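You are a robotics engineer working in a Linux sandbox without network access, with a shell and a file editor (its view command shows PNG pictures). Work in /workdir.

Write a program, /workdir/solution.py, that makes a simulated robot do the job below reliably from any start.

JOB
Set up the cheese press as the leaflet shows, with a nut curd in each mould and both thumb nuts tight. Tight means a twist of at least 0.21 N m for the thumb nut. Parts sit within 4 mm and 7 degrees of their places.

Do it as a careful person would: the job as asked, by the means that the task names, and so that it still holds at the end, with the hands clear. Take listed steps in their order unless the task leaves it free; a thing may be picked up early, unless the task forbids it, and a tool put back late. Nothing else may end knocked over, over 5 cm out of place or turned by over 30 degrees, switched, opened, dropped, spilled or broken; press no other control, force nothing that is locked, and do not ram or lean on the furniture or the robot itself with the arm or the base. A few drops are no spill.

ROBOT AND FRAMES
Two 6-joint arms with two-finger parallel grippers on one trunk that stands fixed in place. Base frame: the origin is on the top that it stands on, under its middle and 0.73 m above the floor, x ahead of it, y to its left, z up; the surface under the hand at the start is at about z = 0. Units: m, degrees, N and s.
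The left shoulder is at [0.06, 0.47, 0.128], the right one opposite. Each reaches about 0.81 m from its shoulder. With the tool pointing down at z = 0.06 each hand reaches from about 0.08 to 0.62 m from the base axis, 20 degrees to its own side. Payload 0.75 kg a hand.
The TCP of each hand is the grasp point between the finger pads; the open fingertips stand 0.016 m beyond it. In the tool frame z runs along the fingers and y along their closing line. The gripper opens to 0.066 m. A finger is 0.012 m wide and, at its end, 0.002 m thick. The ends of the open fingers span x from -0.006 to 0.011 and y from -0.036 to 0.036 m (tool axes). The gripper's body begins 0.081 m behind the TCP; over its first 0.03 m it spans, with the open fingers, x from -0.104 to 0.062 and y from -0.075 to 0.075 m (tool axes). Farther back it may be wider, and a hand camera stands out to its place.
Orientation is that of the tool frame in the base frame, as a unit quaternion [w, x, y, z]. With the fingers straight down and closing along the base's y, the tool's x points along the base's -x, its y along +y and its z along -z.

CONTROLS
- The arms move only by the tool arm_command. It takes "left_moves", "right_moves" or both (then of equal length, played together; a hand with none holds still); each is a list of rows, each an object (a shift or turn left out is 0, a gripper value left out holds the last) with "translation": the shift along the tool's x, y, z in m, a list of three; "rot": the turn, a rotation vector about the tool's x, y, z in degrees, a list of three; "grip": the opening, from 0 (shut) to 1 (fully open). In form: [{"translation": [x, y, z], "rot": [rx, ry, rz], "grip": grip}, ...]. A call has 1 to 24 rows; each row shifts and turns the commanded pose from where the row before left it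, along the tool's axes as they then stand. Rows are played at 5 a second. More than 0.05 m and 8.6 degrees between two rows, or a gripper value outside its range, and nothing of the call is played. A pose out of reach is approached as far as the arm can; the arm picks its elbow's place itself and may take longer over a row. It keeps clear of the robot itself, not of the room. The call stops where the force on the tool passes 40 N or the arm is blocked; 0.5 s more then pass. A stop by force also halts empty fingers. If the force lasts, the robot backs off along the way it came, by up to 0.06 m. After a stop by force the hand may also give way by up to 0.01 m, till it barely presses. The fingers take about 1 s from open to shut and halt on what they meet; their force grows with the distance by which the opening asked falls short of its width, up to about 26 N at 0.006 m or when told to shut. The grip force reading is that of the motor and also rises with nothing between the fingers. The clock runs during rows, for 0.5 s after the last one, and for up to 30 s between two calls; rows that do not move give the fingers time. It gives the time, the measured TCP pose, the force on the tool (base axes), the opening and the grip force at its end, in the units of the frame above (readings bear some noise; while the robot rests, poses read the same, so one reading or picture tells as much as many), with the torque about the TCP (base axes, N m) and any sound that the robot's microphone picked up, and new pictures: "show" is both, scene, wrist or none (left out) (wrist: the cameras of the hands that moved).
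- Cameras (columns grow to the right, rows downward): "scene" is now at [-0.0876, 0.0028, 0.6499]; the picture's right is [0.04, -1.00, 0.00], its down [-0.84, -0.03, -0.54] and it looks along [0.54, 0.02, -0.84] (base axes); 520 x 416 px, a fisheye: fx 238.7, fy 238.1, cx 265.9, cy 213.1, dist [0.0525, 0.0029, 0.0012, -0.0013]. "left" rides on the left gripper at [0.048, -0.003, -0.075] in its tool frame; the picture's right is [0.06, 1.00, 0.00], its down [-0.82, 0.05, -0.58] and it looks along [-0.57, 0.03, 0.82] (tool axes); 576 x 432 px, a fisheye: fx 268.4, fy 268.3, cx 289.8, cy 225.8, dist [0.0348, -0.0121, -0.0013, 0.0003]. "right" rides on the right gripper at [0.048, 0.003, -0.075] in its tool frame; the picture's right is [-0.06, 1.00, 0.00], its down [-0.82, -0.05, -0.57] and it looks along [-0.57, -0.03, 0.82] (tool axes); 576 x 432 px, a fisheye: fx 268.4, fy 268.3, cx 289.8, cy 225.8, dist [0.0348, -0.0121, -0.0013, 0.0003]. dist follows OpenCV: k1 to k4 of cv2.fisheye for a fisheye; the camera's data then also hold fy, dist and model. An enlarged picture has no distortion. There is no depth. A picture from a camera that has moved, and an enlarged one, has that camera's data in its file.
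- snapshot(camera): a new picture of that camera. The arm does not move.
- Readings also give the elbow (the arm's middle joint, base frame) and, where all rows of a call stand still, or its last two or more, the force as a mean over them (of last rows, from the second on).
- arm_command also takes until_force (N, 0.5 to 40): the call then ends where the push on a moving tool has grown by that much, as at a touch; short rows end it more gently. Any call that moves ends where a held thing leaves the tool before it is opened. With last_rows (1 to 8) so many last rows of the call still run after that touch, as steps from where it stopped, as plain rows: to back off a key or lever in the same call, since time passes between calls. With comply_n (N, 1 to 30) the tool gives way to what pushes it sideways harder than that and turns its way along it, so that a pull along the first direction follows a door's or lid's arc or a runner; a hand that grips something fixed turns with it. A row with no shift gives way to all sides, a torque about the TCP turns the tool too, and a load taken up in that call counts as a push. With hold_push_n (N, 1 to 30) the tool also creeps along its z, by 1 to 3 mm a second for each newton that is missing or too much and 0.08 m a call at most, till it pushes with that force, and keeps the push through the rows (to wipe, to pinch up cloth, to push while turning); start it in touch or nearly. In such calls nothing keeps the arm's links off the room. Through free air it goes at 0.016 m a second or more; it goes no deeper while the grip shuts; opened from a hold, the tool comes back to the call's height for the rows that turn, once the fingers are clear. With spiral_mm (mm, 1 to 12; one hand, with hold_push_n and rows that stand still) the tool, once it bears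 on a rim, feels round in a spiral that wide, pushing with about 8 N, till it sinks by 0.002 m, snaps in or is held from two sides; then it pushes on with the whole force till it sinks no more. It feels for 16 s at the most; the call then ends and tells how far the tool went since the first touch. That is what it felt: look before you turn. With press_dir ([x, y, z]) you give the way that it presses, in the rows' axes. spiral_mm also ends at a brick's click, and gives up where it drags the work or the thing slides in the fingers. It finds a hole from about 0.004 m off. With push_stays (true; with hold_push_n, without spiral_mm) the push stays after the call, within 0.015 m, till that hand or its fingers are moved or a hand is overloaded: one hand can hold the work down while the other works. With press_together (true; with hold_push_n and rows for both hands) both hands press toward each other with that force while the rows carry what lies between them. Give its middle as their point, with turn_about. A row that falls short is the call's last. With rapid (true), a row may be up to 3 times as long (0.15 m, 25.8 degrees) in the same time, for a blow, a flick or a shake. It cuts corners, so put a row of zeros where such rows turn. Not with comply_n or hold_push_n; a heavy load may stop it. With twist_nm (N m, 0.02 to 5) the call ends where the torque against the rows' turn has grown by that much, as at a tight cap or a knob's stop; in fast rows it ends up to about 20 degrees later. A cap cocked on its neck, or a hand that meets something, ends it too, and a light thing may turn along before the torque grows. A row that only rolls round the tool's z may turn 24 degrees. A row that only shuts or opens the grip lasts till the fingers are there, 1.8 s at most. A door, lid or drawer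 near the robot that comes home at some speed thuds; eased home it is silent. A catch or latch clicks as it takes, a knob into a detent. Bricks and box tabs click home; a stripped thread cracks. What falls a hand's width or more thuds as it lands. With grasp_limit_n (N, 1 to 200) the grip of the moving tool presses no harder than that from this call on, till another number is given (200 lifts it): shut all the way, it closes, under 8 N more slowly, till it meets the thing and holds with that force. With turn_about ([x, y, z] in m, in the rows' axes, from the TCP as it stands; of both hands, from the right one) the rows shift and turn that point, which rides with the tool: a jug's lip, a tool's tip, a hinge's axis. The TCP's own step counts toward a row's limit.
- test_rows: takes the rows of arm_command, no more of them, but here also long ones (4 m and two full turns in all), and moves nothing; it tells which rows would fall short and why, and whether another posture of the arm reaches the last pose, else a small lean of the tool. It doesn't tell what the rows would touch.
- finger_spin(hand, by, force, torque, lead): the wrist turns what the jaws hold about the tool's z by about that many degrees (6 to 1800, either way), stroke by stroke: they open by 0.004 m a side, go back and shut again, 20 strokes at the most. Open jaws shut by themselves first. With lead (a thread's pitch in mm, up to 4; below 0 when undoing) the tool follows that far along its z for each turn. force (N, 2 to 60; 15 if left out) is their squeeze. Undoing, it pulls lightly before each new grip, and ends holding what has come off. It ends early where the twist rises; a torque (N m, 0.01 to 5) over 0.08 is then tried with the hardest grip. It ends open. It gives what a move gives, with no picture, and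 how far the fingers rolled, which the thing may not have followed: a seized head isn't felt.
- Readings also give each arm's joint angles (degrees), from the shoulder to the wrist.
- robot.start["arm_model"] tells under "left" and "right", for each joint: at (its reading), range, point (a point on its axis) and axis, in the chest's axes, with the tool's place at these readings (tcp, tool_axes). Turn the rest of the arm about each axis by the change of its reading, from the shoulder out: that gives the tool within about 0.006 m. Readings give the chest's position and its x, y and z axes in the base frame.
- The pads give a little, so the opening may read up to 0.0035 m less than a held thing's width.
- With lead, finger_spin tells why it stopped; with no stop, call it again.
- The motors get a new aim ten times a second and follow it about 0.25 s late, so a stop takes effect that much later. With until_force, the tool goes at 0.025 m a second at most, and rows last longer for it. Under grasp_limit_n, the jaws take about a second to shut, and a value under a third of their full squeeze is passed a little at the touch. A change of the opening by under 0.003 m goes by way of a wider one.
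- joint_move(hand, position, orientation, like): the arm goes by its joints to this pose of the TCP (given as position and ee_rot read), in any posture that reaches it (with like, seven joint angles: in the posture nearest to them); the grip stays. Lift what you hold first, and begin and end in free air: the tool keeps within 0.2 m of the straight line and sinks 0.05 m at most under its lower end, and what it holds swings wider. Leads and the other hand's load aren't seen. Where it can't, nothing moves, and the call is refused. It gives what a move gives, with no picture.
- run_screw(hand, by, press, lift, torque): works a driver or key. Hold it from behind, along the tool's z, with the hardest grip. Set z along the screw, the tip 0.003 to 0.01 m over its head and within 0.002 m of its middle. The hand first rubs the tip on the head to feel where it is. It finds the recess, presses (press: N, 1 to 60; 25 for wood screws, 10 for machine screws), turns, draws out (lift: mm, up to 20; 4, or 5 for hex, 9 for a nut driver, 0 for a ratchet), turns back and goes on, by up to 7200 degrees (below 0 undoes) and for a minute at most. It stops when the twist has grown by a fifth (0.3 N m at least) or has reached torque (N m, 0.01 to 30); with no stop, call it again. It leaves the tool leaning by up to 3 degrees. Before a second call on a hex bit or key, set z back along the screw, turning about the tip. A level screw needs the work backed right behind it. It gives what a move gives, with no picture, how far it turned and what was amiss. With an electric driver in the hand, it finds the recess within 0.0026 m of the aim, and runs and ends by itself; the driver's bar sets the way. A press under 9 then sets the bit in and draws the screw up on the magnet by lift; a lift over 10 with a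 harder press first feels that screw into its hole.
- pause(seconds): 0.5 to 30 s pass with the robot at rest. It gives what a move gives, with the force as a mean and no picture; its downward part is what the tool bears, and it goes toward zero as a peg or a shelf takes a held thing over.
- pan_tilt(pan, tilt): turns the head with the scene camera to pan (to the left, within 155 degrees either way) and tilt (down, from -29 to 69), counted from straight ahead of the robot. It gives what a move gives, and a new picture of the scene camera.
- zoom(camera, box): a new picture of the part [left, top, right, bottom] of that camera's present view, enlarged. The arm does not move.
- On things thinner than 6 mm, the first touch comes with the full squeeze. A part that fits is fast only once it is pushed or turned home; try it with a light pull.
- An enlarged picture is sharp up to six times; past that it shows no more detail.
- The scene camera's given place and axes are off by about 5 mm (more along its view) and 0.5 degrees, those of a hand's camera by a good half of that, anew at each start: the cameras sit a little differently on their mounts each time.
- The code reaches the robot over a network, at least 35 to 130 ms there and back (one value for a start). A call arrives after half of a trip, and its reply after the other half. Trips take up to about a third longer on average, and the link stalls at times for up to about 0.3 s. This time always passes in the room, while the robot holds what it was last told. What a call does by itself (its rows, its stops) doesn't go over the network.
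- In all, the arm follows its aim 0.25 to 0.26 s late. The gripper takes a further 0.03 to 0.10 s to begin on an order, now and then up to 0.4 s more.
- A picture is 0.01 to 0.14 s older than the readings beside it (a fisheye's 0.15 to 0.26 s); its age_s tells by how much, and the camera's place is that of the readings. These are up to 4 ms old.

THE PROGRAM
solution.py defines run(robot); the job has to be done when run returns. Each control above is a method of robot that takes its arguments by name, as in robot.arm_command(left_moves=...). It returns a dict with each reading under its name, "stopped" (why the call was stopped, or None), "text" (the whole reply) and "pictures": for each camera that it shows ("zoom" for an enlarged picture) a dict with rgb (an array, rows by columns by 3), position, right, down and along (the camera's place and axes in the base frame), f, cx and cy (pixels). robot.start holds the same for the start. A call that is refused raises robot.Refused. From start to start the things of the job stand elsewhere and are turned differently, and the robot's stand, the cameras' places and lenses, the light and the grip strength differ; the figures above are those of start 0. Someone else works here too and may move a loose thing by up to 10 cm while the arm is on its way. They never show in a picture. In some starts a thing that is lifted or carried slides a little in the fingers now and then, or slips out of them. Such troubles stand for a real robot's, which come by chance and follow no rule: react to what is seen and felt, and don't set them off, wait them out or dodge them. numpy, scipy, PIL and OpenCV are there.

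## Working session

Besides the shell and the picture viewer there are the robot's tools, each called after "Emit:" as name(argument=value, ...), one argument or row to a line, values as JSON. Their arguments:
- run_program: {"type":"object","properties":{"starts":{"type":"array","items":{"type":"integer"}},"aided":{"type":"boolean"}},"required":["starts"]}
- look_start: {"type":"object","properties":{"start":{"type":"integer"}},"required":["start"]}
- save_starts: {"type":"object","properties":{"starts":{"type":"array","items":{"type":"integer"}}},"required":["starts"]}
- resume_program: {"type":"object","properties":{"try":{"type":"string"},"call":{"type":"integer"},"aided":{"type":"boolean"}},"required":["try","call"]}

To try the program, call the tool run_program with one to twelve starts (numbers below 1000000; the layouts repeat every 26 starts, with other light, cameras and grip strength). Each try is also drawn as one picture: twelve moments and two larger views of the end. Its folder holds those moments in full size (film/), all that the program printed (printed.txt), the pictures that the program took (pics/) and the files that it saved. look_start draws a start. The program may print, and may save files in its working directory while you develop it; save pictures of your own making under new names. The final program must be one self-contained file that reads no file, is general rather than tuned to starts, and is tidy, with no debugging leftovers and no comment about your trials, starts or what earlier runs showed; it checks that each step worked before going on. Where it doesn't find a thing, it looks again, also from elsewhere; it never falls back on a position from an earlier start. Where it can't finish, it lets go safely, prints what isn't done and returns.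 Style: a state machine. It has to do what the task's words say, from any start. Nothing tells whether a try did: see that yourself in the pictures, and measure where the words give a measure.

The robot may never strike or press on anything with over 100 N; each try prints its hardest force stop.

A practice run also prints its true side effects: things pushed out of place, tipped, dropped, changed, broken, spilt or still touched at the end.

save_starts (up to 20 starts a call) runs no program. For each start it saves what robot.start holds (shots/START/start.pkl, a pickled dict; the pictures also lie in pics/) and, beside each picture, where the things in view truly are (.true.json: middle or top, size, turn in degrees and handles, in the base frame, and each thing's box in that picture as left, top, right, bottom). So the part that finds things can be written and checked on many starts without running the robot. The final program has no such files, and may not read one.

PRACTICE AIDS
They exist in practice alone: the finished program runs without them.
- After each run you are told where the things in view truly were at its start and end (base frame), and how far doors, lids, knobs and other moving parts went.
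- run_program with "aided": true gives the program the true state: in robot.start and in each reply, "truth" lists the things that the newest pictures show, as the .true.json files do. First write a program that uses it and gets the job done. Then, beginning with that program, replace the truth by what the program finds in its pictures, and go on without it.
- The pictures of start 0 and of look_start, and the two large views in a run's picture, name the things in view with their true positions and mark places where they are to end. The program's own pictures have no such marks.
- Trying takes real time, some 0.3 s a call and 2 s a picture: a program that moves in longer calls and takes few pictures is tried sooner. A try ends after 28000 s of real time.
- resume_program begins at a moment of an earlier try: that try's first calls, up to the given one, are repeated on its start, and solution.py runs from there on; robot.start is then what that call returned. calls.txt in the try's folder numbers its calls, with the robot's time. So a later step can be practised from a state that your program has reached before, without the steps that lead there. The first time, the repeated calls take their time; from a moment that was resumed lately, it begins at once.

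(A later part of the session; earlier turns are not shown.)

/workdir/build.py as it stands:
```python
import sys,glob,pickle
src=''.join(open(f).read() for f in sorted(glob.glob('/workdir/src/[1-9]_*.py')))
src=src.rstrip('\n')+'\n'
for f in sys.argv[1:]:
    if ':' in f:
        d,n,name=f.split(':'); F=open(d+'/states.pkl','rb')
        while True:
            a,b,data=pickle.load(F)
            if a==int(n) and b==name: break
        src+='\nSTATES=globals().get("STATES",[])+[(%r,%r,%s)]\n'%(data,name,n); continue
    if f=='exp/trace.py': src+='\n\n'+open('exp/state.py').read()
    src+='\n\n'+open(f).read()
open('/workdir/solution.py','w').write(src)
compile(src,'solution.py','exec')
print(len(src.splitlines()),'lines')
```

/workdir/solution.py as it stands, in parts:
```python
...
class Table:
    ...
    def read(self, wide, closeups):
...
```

View /workdir/runs/051_start237/film.png

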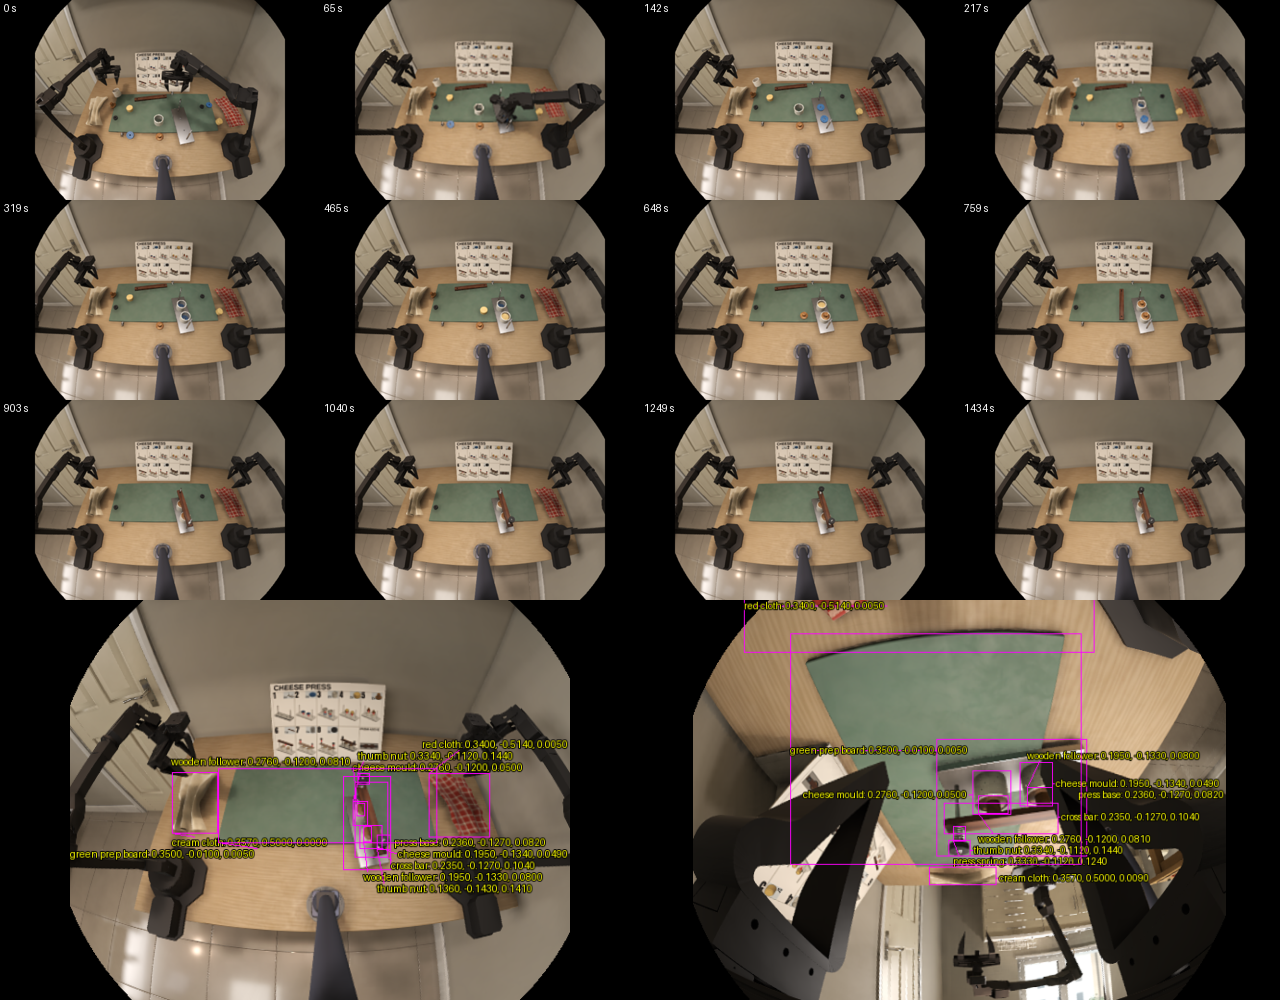

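```bash
cd /workdir && python3 build.py && cp solution.py /tmp/solution_v51.py && python3 -m pyflakes solution.py 2>&1 | head; awk 'length>120' solution.py | wc -l; grep -nE "open\(|pickle|print\(|import |truth|start [0-9]|layout|TODO|debug" solution.py; cat src/1_geometry.py | head -60; cat src/2_parts.py; python3 -c "S=33;exec(open('exp/mock.py').read())" | tail -5
```

```text
1994 lines
python3.13: No module named pyflakes
0
8:import contextlib
9:import copy
10:import itertools
11:from collections import Counter, namedtuple
13:import cv2
14:import numpy as np
15:from scipy import ndimage
16:from scipy.optimize import linprog
17:from scipy.spatial import cKDTree
18:from scipy.spatial.transform import Rotation
1525:                print(f"Setback in {state.__name__}: {setback}")
1781:        print("Not done: " + "; ".join(undone) if undone else "The press is set up and both thumb nuts are tight.")
"""Sets up the nut cheese press: discs, moulds, curds, followers, cross bar, springs, thumb nuts.

The scene camera maps the table. The arms' readings are some degrees off, so each picture of a
hand's camera is fitted to that map, which tells where the hand truly is, and the part between the
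fingers is measured in the same way. A state machine (class Job) takes the parts in the leaflet's
order and checks each step. Lengths are in m, angles in degrees, poses are 4 x 4 matrices.
"""
import contextlib
import copy
import itertools
from collections import Counter, namedtuple

import cv2
import numpy as np
from scipy import ndimage
from scipy.optimize import linprog
from scipy.spatial import cKDTree
from scipy.spatial.transform import Rotation

MM = 0.001
X, Y, Z = np.eye(3)


class Setback(Exception):
    """A step did not work; the message says what was seen or felt."""


# ---------------------------------------------------------------- geometry

def norm(v):
    return np.linalg.norm(v, axis=-1)


def unit(v):
    v = np.asarray(v, float)
    return v / np.maximum(norm(v), 1e-12)[..., None]


def heading(v):
    return np.degrees(np.arctan2(v[1], v[0]))


def angle_between(a, b):
    return np.degrees(np.arctan2(norm(np.cross(a, b)), np.dot(a, b)))


def turn(vector):
    """The rotation matrix of a rotation vector."""
    return cv2.Rodrigues(np.radians(np.asarray(vector, float)))[0]


def turn_vector(matrix):
    return Rotation.from_matrix(matrix[:3, :3]).as_rotvec(degrees=True)


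def swing(a, b):
    """The shortest rotation that takes direction a to direction b."""
    axis = np.cross(unit(a), unit(b))
    return turn(unit(axis if norm(axis) > 1e-9 else np.cross(a, [0.6, 0.8, 0])) * angle_between(a, b))

# ---------------------------------------------------------------- the parts

PLATE, PIN_X, ROD_X, ROD_TOP = 16, 41, 100, 146  # measures of the press base, mm
BOARD_TOP = 10 * MM

SHAPES = {
    "trunk": [Tube(40, 0, 400)],
    "flange": [Tube(62, 0, 25)],
    "pedestal": [Tube(100, 0, 15), Tube(65, 0, 170)],
    "board": [Block(720, 320, 10, rounding=2)],
    "leaflet": [Block(432, 326, 1)],
    "base": [Block(250, 90, PLATE, rounding=1.5)]
    + [Tube(4, PLATE, PLATE + 8, bevels=(0, 1), x=side * PIN_X) for side in (-1, 1)]
    + [Tube(4, PLATE, ROD_TOP, bevels=(0, 1.2), x=side * ROD_X) for side in (-1, 1)],
    "disc": [Tube(24, 0, 10, bore=4.7, bevels=(1, 1))],
    "mould": [Tube(29, 0, 50, bore=25, bevels=(1, 1))],
    "curd": [Tube(23, 0, 28, bevels=(2, 2))],
    "follower": [Tube(24.2, 0, 10, bevels=(1, 0)), Tube(12, 10, 36, bevels=(0, 0.8))],
    "bar": [Block(240, 30, 12, rounding=0.5, whole=True)]
    + [Tube(12, 0, 12, bore=4.5, x=side * ROD_X, outside=False) for side in (-1, 1)],
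    "spring": [Tube(8.3, 0, 24, bore=6.5, bevels=(1, 1))],
    "nut": [Tube(8.5, 0, 5, bore=4.3), Tube(15.6, 5, 16, bore=4.3, bevels=(0.9, 0.9), sides=10)],
}

# In mm: the width at the grip, the grip's height on the part, the seat along the base and above its
# underside, the height at which the part meets what guides it, and how far off it may then be.
# `guide` names the part on which it is centred.
Part = namedtuple("Part", "width grip x seat entry play guide")
PARTS = {
    "disc": Part(48, 5.5, PIN_X, PLATE, PLATE + 8, 1.2, None),
    "mould": Part(58, 35, PIN_X, PLATE, PLATE + 10, 1.4, "disc"),
    "curd": Part(46, 21, PIN_X, PLATE + 10, PLATE + 50, 1.5, "mould"),
    "follower": Part(24, 23, PIN_X, PLATE + 38, PLATE + 50, 1.3, "mould"),
    "bar": Part(30, 5.5, 0, PLATE + 74, ROD_TOP, 1.1, None),
    "spring": Part(17, 16, ROD_X, PLATE + 86, ROD_TOP, 1.4, None),
    "nut": Part(31, 6.5, ROD_X, ROD_TOP - 11.7, ROD_TOP, 1.1, None),
}
ONE_WAY_UP = ("follower", "nut")  # the other parts are alike at both ends
SIDE_TILTS = {"follower": [115], "bar": []}  # of a part that lies on its side, if not 90 degrees
STEPS = [(kind, end) for kind in PARTS for end in ((0,) if kind == "bar" else (-1, 1))]


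def goes_over(upper, lower):
    return STEPS.index(upper) > STEPS.index(lower) and upper[1] * lower[1] >= 0


class Thing:
    """A part and its pose; the origin is the middle of its underside, z is its axis."""

    def __init__(self, kind, pose, shapes=None):
        self.kind, self.pose, self.shapes = kind, pose, shapes or SHAPES[kind]

    @property
    def foot(self):
        return self.pose[:3, 3]

    @property
    def axis(self):
        return self.pose[:3, 2]

    @property
    def height(self):
        return max(s.high if isinstance(s, Tube) else s.height for s in self.shapes)

    @property
    def middle(self):
        return self.foot + self.axis * self.height / 2

    def at(self, pose):
        return Thing(self.kind, pose, self.shapes)

    def flipped(self):
        return self.at(self.pose @ about(turn(Y * 180), Z * self.height / 2))

    def ways_up(self):
        """The part and, if it is alike at both ends, the same part with its ends exchanged."""
        return [self] if self.kind in ONE_WAY_UP else [self, self.flipped()]

    def skin(self):
        return moved(self.pose, np.vstack([shape.skin() for shape in self.shapes]))

    def core(self):
        """Points a little under the skin."""
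        return self.middle + 0.9 * (self.skin() - self.middle)

    def edges(self, eye):
        rows = np.vstack([shape.edges(moved(inverse(self.pose), eye)) for shape in self.shapes])
        rows = (rows.reshape(-1, 3) @ self.pose[:3, :3].T).reshape(-1, 9)
        return rows + np.r_[self.foot, np.zeros(6)]

    def blocks(self, eye, points):
        back = inverse(self.pose)
        eye, points = moved(back, eye), moved(back, points)
        return np.any([shape.blocks(eye, points) for shape in self.shapes], axis=0)


# ---------------------------------------------------------------- the gripper
# Points of a finger in mm: x and z in the tool frame, y outward from its tip.

FINGER_EDGES = [((-2.0, 0.26, 14), (-25.1, 6.7, -50), (-1, 0, 0)),
                ((9.3, 3.75, 14), (17.6, 22.0, -28), (1, 1, 0))]
FINGER_BLADE = [(-2, 0, 16), (9, 0, 16), (9, 3, 16), (-29, 7, -58), (-29, 28, -58), (20, 5, -40), (20, 27, -40)]
FINGER_ROOT = [(x, y, z) for y in (6, 29)
               for x, z in ((20, -39), (29, -46), (31, -55), (22, -80), (-22, -80), (-22, -58))]
# Boxes round the gripper, as low and high corner in mm: those of a finger, and those of its body.
FINGER_BOXES = [((-3, 0, 10), (10, 5, 16)), ((-7, 0, 0), (12, 10, 10)), ((-13, 1, -15), (15, 16, 0)),
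                ((-18, 3, -30), (18, 23, -15)), ((-29, 4, -81), (31, 29, -30))]
BODY_BOXES = [((-22, -75, -111), (22, 75, -81)), ((20, -24, -130), (75, 24, -73)),
              ((-106, -28, -150), (-20, 28, -96)), ((-35, -35, -235), (35, 35, -111))]


def finger_points(points, side, opening):
    return (np.array(points) * MM + Y * opening / 2) * [1, side, 1]


def finger_edges(opening):
    return Wires([(*finger_points((a, b), side, opening), np.array(out) * [1, side, 1])
                  for side in (-1, 1) for a, b, out in FINGER_EDGES])


def gripper_boxes(opening):
    fingers = [np.sort(finger_points(FINGER_BOXES, side, opening), axis=1) for side in (-1, 1)]
    return np.vstack([*fingers, np.array(BODY_BOXES) * MM])


def mask_fingers(view, tool, opening):
    for side, lump in itertools.product((-1, 1), (FINGER_BLADE, FINGER_ROOT)):
        corners = moved(tool, finger_points(lump, side, opening))
        points = np.vstack([np.linspace(a, b, 6) for a, b in itertools.combinations(corners, 2)])
        hull = cv2.convexHull(np.int32(view.project(points)))
        cv2.fillConvexPoly(view.usable, hull, 0)
        cv2.polylines(view.usable, [hull], True, 0, 5)


The press is set up and both thumb nuts are tight.
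```

```bash
cd /workdir && cat src/6_plan.py; grep -A3 "stroke" runs/051_start66/log.txt | tail -32 | cut -c1-260
```

```text
# ---------------------------------------------------------------- planning

PAD = np.array([3, 0, 13]) * MM  # where the fingertips bear, in the tool frame
TIP_CORNERS = np.array([(-3, 0, 16), (10, 0, 16)]) * MM
HOVER = 45 * MM
STAGING_COST, LAST_RESORT = 5, 200
Stance = namedtuple("Stance", "cost tool")
Plan = namedtuple("Plan", "cost arm part hold step spot")
Perch = namedtuple("Perch", "stroke arm tool step")
NO_STANCE, NO_PLAN = Stance(np.inf, None), Plan(np.inf, *[None] * 5)


def cheapest(options, default):
    return min([default, *options], key=lambda option: option.cost)


def gape(kind):
    """The opening with which the fingers come to a part or leave it."""
    return min(WIDEST, (PARTS[kind].width + (9 if kind == "bar" else 16)) * MM)


def holds(kind):
    """The ways to hold a part, as their cost and its pose in the tool frame, the best first."""
    pitches = (0, 15, 30) if kind == "bar" else (0, 15, 30, 45, 58, 90) + (135,) * (kind == "nut")
    offsets = (0, 25, 50, 75) if kind == "bar" else (0,)
    ways = []
    for pitch, offset in {(a * p, b * o) for p in pitches for o in offsets for a in (-1, 1) for b in (-1, 1)}:
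        tool = frame(DOWN @ turn(Y * pitch), np.array([offset, 0, PARTS[kind].grip]) * MM) @ frame(place=-PAD)
        tool = shifted(tool, Z * max(0, 2.2 * MM - moved(tool, TIP_CORNERS)[:, 2].min()))
        ways.append((abs(pitch) / 8 + (pitch / 12) ** 2 + (offset / 25) ** 2, inverse(tool)))
    return sorted(ways, key=lambda way: way[0])


def slide_room(held):
    """How far a held part can slide down before it leaves the fingers."""
    return max(TIP_CORNERS[0, 2] - (held.foot + held.axis * held.height)[2], 5 * MM)


def clearance(tool, boxes, points):
    points = moved(inverse(tool), points[norm(points - moved(tool, -0.08 * Z)) < 0.24])[:, None]
    return norm(np.maximum(0, np.maximum(boxes[:, 0] - points, points - boxes[:, 1]))).min(initial=1)


def upward(tool):
    """The direction nearest to straight up in which the fingers slide along a part."""
    return unit(Z - tool[2, 1] * tool[:3, 1])


def within_reach(arm, tool):
    """The pose, leaned outward or inward about its place as far as it takes to reach it."""
    across = np.cross(unit((tool[:3, 3] - arm.shoulder) * [1, 1, 0]), Z)
    for lean in sorted(range(-39, 60, 3), key=abs):
        leaned = about(turn(across * lean), tool[:3, 3]) @ tool
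        if arm.spare(leaned) >= 0:
            return leaned
    raise Setback(f"the way is out of the {arm.side} arm's reach")


def stance(table, arm, part, hold, rise, without=()):
    """The best pose of the tool on a part, from which it can go up by `rise` without turning."""
    obstacles, boxes = table.obstacles(without), gripper_boxes(gape(part.kind))
    corners = np.array([(x, y, high[2]) for low, high in boxes
                        for x in np.linspace(low[0], high[0], 6) for y in (low[1], high[1])])
    best = NO_STANCE
    for way_up, yaw in itertools.product(part.ways_up(), range(0, 360, 180 if part.kind == "bar" else 10)):
        tool = way_up.pose @ frame(turn(Z * yaw)) @ inverse(hold)
        if tool[2, 2] > -0.45 or abs(tool[2, 1]) > 0.5:
            continue
        way = [shifted(tool, upward(tool) * height) for height in np.linspace(0, rise, 4)]
        spare = min(arm.spare(way[0]), arm.spare(way[-1]))
        low = moved(tool, corners)
        floor = (low[:, 2] - table.ground(low, 2 * MM)).min() / MM
        if spare < -3 or floor < -1.5:
            continue
        near = obstacles[obstacles[:, 2] > low[:, 2].min() + MM]
        gap = min(clearance(pose, boxes, near) for pose in way) / MM
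        if gap > 0.3:
            outlook = tool[:3, 0] @ (table.board.foot - tool[:3, 3])
            cost = ((max(0, 12 - gap) / 2.2) ** 2 + (max(0, 8 - spare) / 5) ** 2 + 4 * abs(tool[2, 1]) + 2 * outlook
                    + arm.unease(tool) + LAST_RESORT * (spare < 0 or floor < 0.8 or gap < 2))
            best = cheapest([Stance(cost, tool)], best)
    return best


def seating(table, arm, step, hold):
    """The stance in which a held part is let go on the press."""
    kind, end = step
    level = PARTS[kind].seat
    if kind == "curd":
        level = PARTS[kind].entry + 6 - moved(inverse(hold), TIP_CORNERS)[:, 2].min() / MM
    part = Thing(kind, table.seat(step) @ frame(place=(level - PARTS[kind].seat) * MM * Z))
    below = [thing for (_, other), thing in table.seated.items() if end * other >= 0]
    return stance(table, arm, part, hold, (PARTS[kind].entry + 14 - level) * MM, below)


def picking(table, arm, part, hold, gone=None):
    return stance(table, arm, part, hold, HOVER, [part, gone])


def direct_plan(table, arms, parts, steps, gone=None, limit=np.inf):
    """A plan to take one of the parts straight to its seat."""
    best = NO_PLAN
    for (cost, hold), arm in itertools.product(holds(parts[0].kind), arms):
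        if cost - 1 > min(best.cost, limit):
            break
        pick, part = min(((picking(table, arm, p, hold, gone).cost, p) for p in parts), key=lambda pair: pair[0])
        if cost + pick - 0.5 < best.cost:
            place, step = min((seating(table, arm, s, hold).cost, s) for s in steps)
            best = cheapest([Plan(cost + pick + place, arm, part, hold, step, None)], best)
    return best


def free_spots(table, samples, arms, gone=None):
    """Flat, free places for a part, turned like one of the samples, that the arms can get to; the handiest first."""
    others = cKDTree(table.obstacles([gone])[:, :2])
    grid = np.mgrid[0.12:0.48:0.015, -0.33:0.331:0.015, 0:1].reshape(3, -1).T + table.board.foot * Y
    reach = np.max([norm((grid - arm.shoulder)[:, :2]) for arm in arms], axis=0)
    spots = []
    for sample in samples:
        points = grid[:, None] + np.unique((sample.skin() * [1, 1, 0]).round(4), axis=0)
        edge = table.beyond(table.board, points)
        on_board, on_table = edge.max(1) < -2 * MM, edge.min(1) > 12 * MM
        gap = others.query(points[..., :2], distance_upper_bound=0.1)[0].min(1)
        cost = 40 * np.maximum(np.abs(reach - 0.4) - 0.08, 0) + np.interp(gap, [0, 0.045, 0.1], [4, 0.4, 0]) + on_table
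        cost -= np.abs(unit((grid - arms[0].shoulder) * [1, 1, 0]) @ sample.axis)
        spots += [(cost[i], sample.at(shifted(sample.pose, grid[i] + Z * BOARD_TOP * on_board[i])))
                  for i in np.flatnonzero((on_board | on_table) & (gap > 12 * MM) & (edge.max(1) < 0.1))]
    chosen = []
    for _, spot in sorted(spots, key=lambda option: option[0]):
        if len(chosen) < 6 and all(norm(spot.middle - other.middle) > 0.025 for other in chosen):
            chosen.append(spot)
    return chosen


def staged_plan(table, arms, parts, posture):
    """A plan to set one of the parts down on a free spot, from where an arm can take it to the press."""
    best, later = NO_PLAN, table.foreseen(parts[0].kind)
    steps, _ = later.next_up()
    takers = [arm for arm in arms if any(seating(later, arm, step, holds(step[0])[0][1]).cost < 6 for step in steps)]
    for part, arm in itertools.product(parts, arms):
        picks = ((cost + picking(table, arm, part, hold).cost, hold) for cost, hold in holds(part.kind))
        picks = list(itertools.islice((pick for pick in picks if pick[0] < best.cost), 2))
        for spot in free_spots(table, posture(part.kind, 15), [arm] if arm in takers else arms, part) if picks else []:
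            for cost, hold in picks:
                cost += picking(table, arm, spot, hold, part).cost
                if cost + 1 < best.cost:
                    cost += direct_plan(later, arms, [spot], steps, part, best.cost - cost).cost
                    best = cheapest([Plan(cost, arm, part, hold, None, spot)], best)
    return best._replace(cost=best.cost + STAGING_COST)


def clearing_plan(table, arms):
    """A plan to move a part away from the press early, if the stack would later hem it in."""
    for part in [part for part in table.loose if table.beyond(table.base, part.skin()).min() < 50 * MM]:
        ways = list(itertools.product(arms, holds(part.kind)[:5]))
        now, later = (min(cost + picking(room, arm, part, hold).cost for arm, (cost, hold) in ways)
                      for room in (table, table.foreseen(part.kind)))
        if later > now + 12:
            plan = staged_plan(table, arms, [part], upright)
            if plan.cost < min(later + STAGING_COST, LAST_RESORT):
                return plan
    return NO_PLAN


def fitting_plan(table, arms):
    """The best plan for the part that comes next: straight to its seat, or by way of a free spot."""
    steps, parts = table.next_up()
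    plan = direct_plan(table, arms, parts, steps)
    for posture, limit in ((upright, STAGING_COST + 1), (toppled, LAST_RESORT - 1)):
        if plan.cost > limit:
            plan = cheapest([staged_plan(table, arms, parts, posture)], plan)
    return plan


def perch_plan(table, arms, step):
    """The arm that can turn a nut in the longest strokes, and its pose at the start of a stroke."""
    nut, boxes = table.seated[step], gripper_boxes(gape("nut"))
    obstacles = table.obstacles([thing for (_, end), thing in table.seated.items() if end * step[1] >= 0])
    best = Perch(0, None, None, step)
    for arm in arms:
        place = nut.foot + 5 * MM * nut.axis
        square = frame(swing(Z, nut.axis) @ turn(Z * heading(place - arm.shoulder)) @ DOWN, place)
        with contextlib.suppress(Setback):
            middle = within_reach(arm, square)
            lean = angle_between(middle[:3, 2], square[:3, 2])
            rolls = np.arange(-140, 141, 10)
            tools = [middle @ frame(turn(Z * roll)) for roll in rolls]
            free = [clearance(tool, boxes[-4:], obstacles) > 10 * MM and clearance(tool, boxes, obstacles) > 3 * MM
                    and lean * abs(np.sin(np.radians(roll))) < 4.5 for roll, tool in zip(rolls, tools)]
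            for span, in ndimage.find_objects(ndimage.label(free)[0]):
                stroke = np.ptp(rolls[span]) - norm(place - arm.shoulder)
                best = max(best, Perch(stroke, arm, tools[span.start], step), key=lambda perch: perch.stroke)
    if not best.arm:
        raise Setback("neither hand has the reach and the room to turn the nut")
    return best


def route(table, arm, end):
    """Poses from the tool's present one to `end`: up, across just clear of everything, and down."""
    first, last = arm.joints, arm.joints_of(arm.read_for(end))
    count = 2 + int(np.abs((last - first) / [3.5, 3.5, 5, 6, 6, 7.5]).max())
    poses = [arm.true_of(arm.pose_of(joints)) for joints in np.linspace(first, last, count)]
    boxes, obstacles = gripper_boxes(arm.opening), table.obstacles()
    if arm.held:
        boxes = np.vstack([boxes, [(arm.held.skin().min(0), arm.held.skin().max(0) + slide_room(arm.held) * Z)]])
    heights = np.array([pose[2, 3] for pose in poses])
    for index, pose in list(enumerate(poses))[1:-1]:
        while clearance(pose, boxes, obstacles) < 18 * MM and pose[2, 3] < 0.3:
            pose = shifted(pose, 10 * MM * Z)
        heights[index] = pose[2, 3]
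    heights = ndimage.maximum_filter1d(heights, 3)
    heights = np.minimum(np.maximum.accumulate(heights), np.maximum.accumulate(heights[::-1])[::-1])
    poses = [poses[0], *(shifted(pose, (height - pose[2, 3]) * Z) for pose, height in zip(poses, heights)), end]
    way = []
    for start, stop in zip(poses, poses[1:]):
        count = 1 + int(abs(stop[2, 3] - start[2, 3]) / 0.024)
        way += [within_reach(arm, shifted(stop, (start - stop)[:3, 3] * left / count)) for left in range(count)[::-1]]
    return way[:-count], way[-count:]


   stroke 917 80:-0.03/27 -80:-0.05/43 tool [-0.1 -0.7  4.5]
   stroke 920 80:0.06/27 -80:-0.04/43 tool [ 0.1 -0.6  4.3]
   stroke 923 80:0.02/27 -80:-0.01/43 tool [ 0.5 -0.3  4.1]
   stroke 926 80:0.00/27 -80:-0.03/43 tool [ 0.4 -0.9  4.5]
   stroke 929 80:0.02/27 -80:-0.04/43 tool [ 0.3 -0.4  4.6]
   stroke 932 80:0.01/27 -80:-0.03/43 tool [ 0.7 -1.1  4.6]
   stroke 935 80:-0.01/27 -80:-0.04/43 tool [ 0.9 -0.6  4.5]
   stroke 938 80:0.09/27 -80:-0.01/43 tool [ 0.6 -1.   4.5]
   stroke 941 80:0.04/27 -80:0.03/43 tool [ 1.  -0.9  4.4]
   stroke 944 80:0.01/28 -80:-0.04/44 tool [ 0.8 -0.9  4.6]
   stroke 947 80:0.06/27 -80:-0.02/43 tool [ 0.9 -1.   4.6]
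   stroke 950 80:-0.03/27 -80:0.00/43 tool [ 0.7 -0.6  4.4]
   stroke 953 80:0.08/27 -80:-0.02/43 tool [ 0.7 -0.9  4.4]
   stroke 956 80:0.03/27 -80:-0.01/43 tool [ 1.3 -0.5  4.4]
   stroke 959 36:0.03/27 -36:-0.04/43 tool [ 1.4 -0.6  4.5]
[959 1448s] tighten
   stroke 974 3:0.06/43 3:0.00/43 3:0.02/43 3:0.01/43 3:0.01/43 3:0.06/43 -18:-0.02/43 18:0.10/27 18:0.04/27 18:0.05/27 18:0.05/27 18:0.06/27 -90:-0.03/43 tool [ 0.9 -0.9  4.2]
   stroke 982 18:0.07/27 18:0.07/27 18:0.05/27 18:0.07/27 18:0.00/27 -90:-0.03/43 tool [ 0.6 -0.6  4.2]
   stroke 990 18:0.08/27 18:-0.01/27 18:0.07/27 18:0.05/27 18:0.04/27 -90:-0.01/43 tool [ 0.6 -0.5  4.3]
   stroke 998 18:0.08/27 18:0.08/27 18:0.18/27 16:0.25/27 10:0.36/27 -79:-0.01/43 tool [ 0.7 -0.2  4.6]
   stroke 1004 18:0.36/27 4:0.47/27 2:0.46/27 -24:0.00/43 tool [ 0.8 -0.6  4.7]
[1004 1497s] leave
[1005 1500s] survey
   seat set() OK base:0.64/313[0.3,-0.1,-0.,] nut:64/98 nut:69/102 nut:74/103 nut:72/101 nut:65/105 nut:63/104 c97 nut:71/92 nut:64/92 nut:60/94 nut:61/93 nut:60/89 nut:66/91 c99 spring:87/12 c78 spring:00/6 c67 bar:88/355 c08 follower:66/24 c35 follower:61/23
--
== perch ('nut', -1) right stroke 219 lean 9 [ 83.7  37.4  52.8  -9.9  87.8 -77. ]
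[1031 1532s] run_down
[1031 1532s] tighten
   stroke 1055 3:0.06/47 3:0.04/47 3:0.01/47 3:-0.03/47 3:-0.04/47 3:-0.01/47 -18:-0.06/47 18:0.20/27 12:0.28/27 6:0.22/27 6:0.17/27 10:0.24/27 8:0.23/27 8:0.25/27 8:0.29/27 6:0.23/27 6:0.28/27 6:0.31/27 5:0.32/27 4:0.32/27 4:0.36/27 -108:0.05/43 tool [0.1 1. 
[1055 1557s] leave
[1056 1559s] survey
   seat set() OK base:0.65/311[0.1,0.1,-0.,] nut:76/103 nut:73/102 nut:65/101 nut:62/104 nut:63/98 nut:69/102 c97 nut:69/92 nut:70/91 nut:63/92 nut:61/92 nut:59/89 nut:64/92 c99 spring:84/13 c89 spring:00/6 c67 bar:89/355 c09 follower:67/24 c33 follower:63/24 
```

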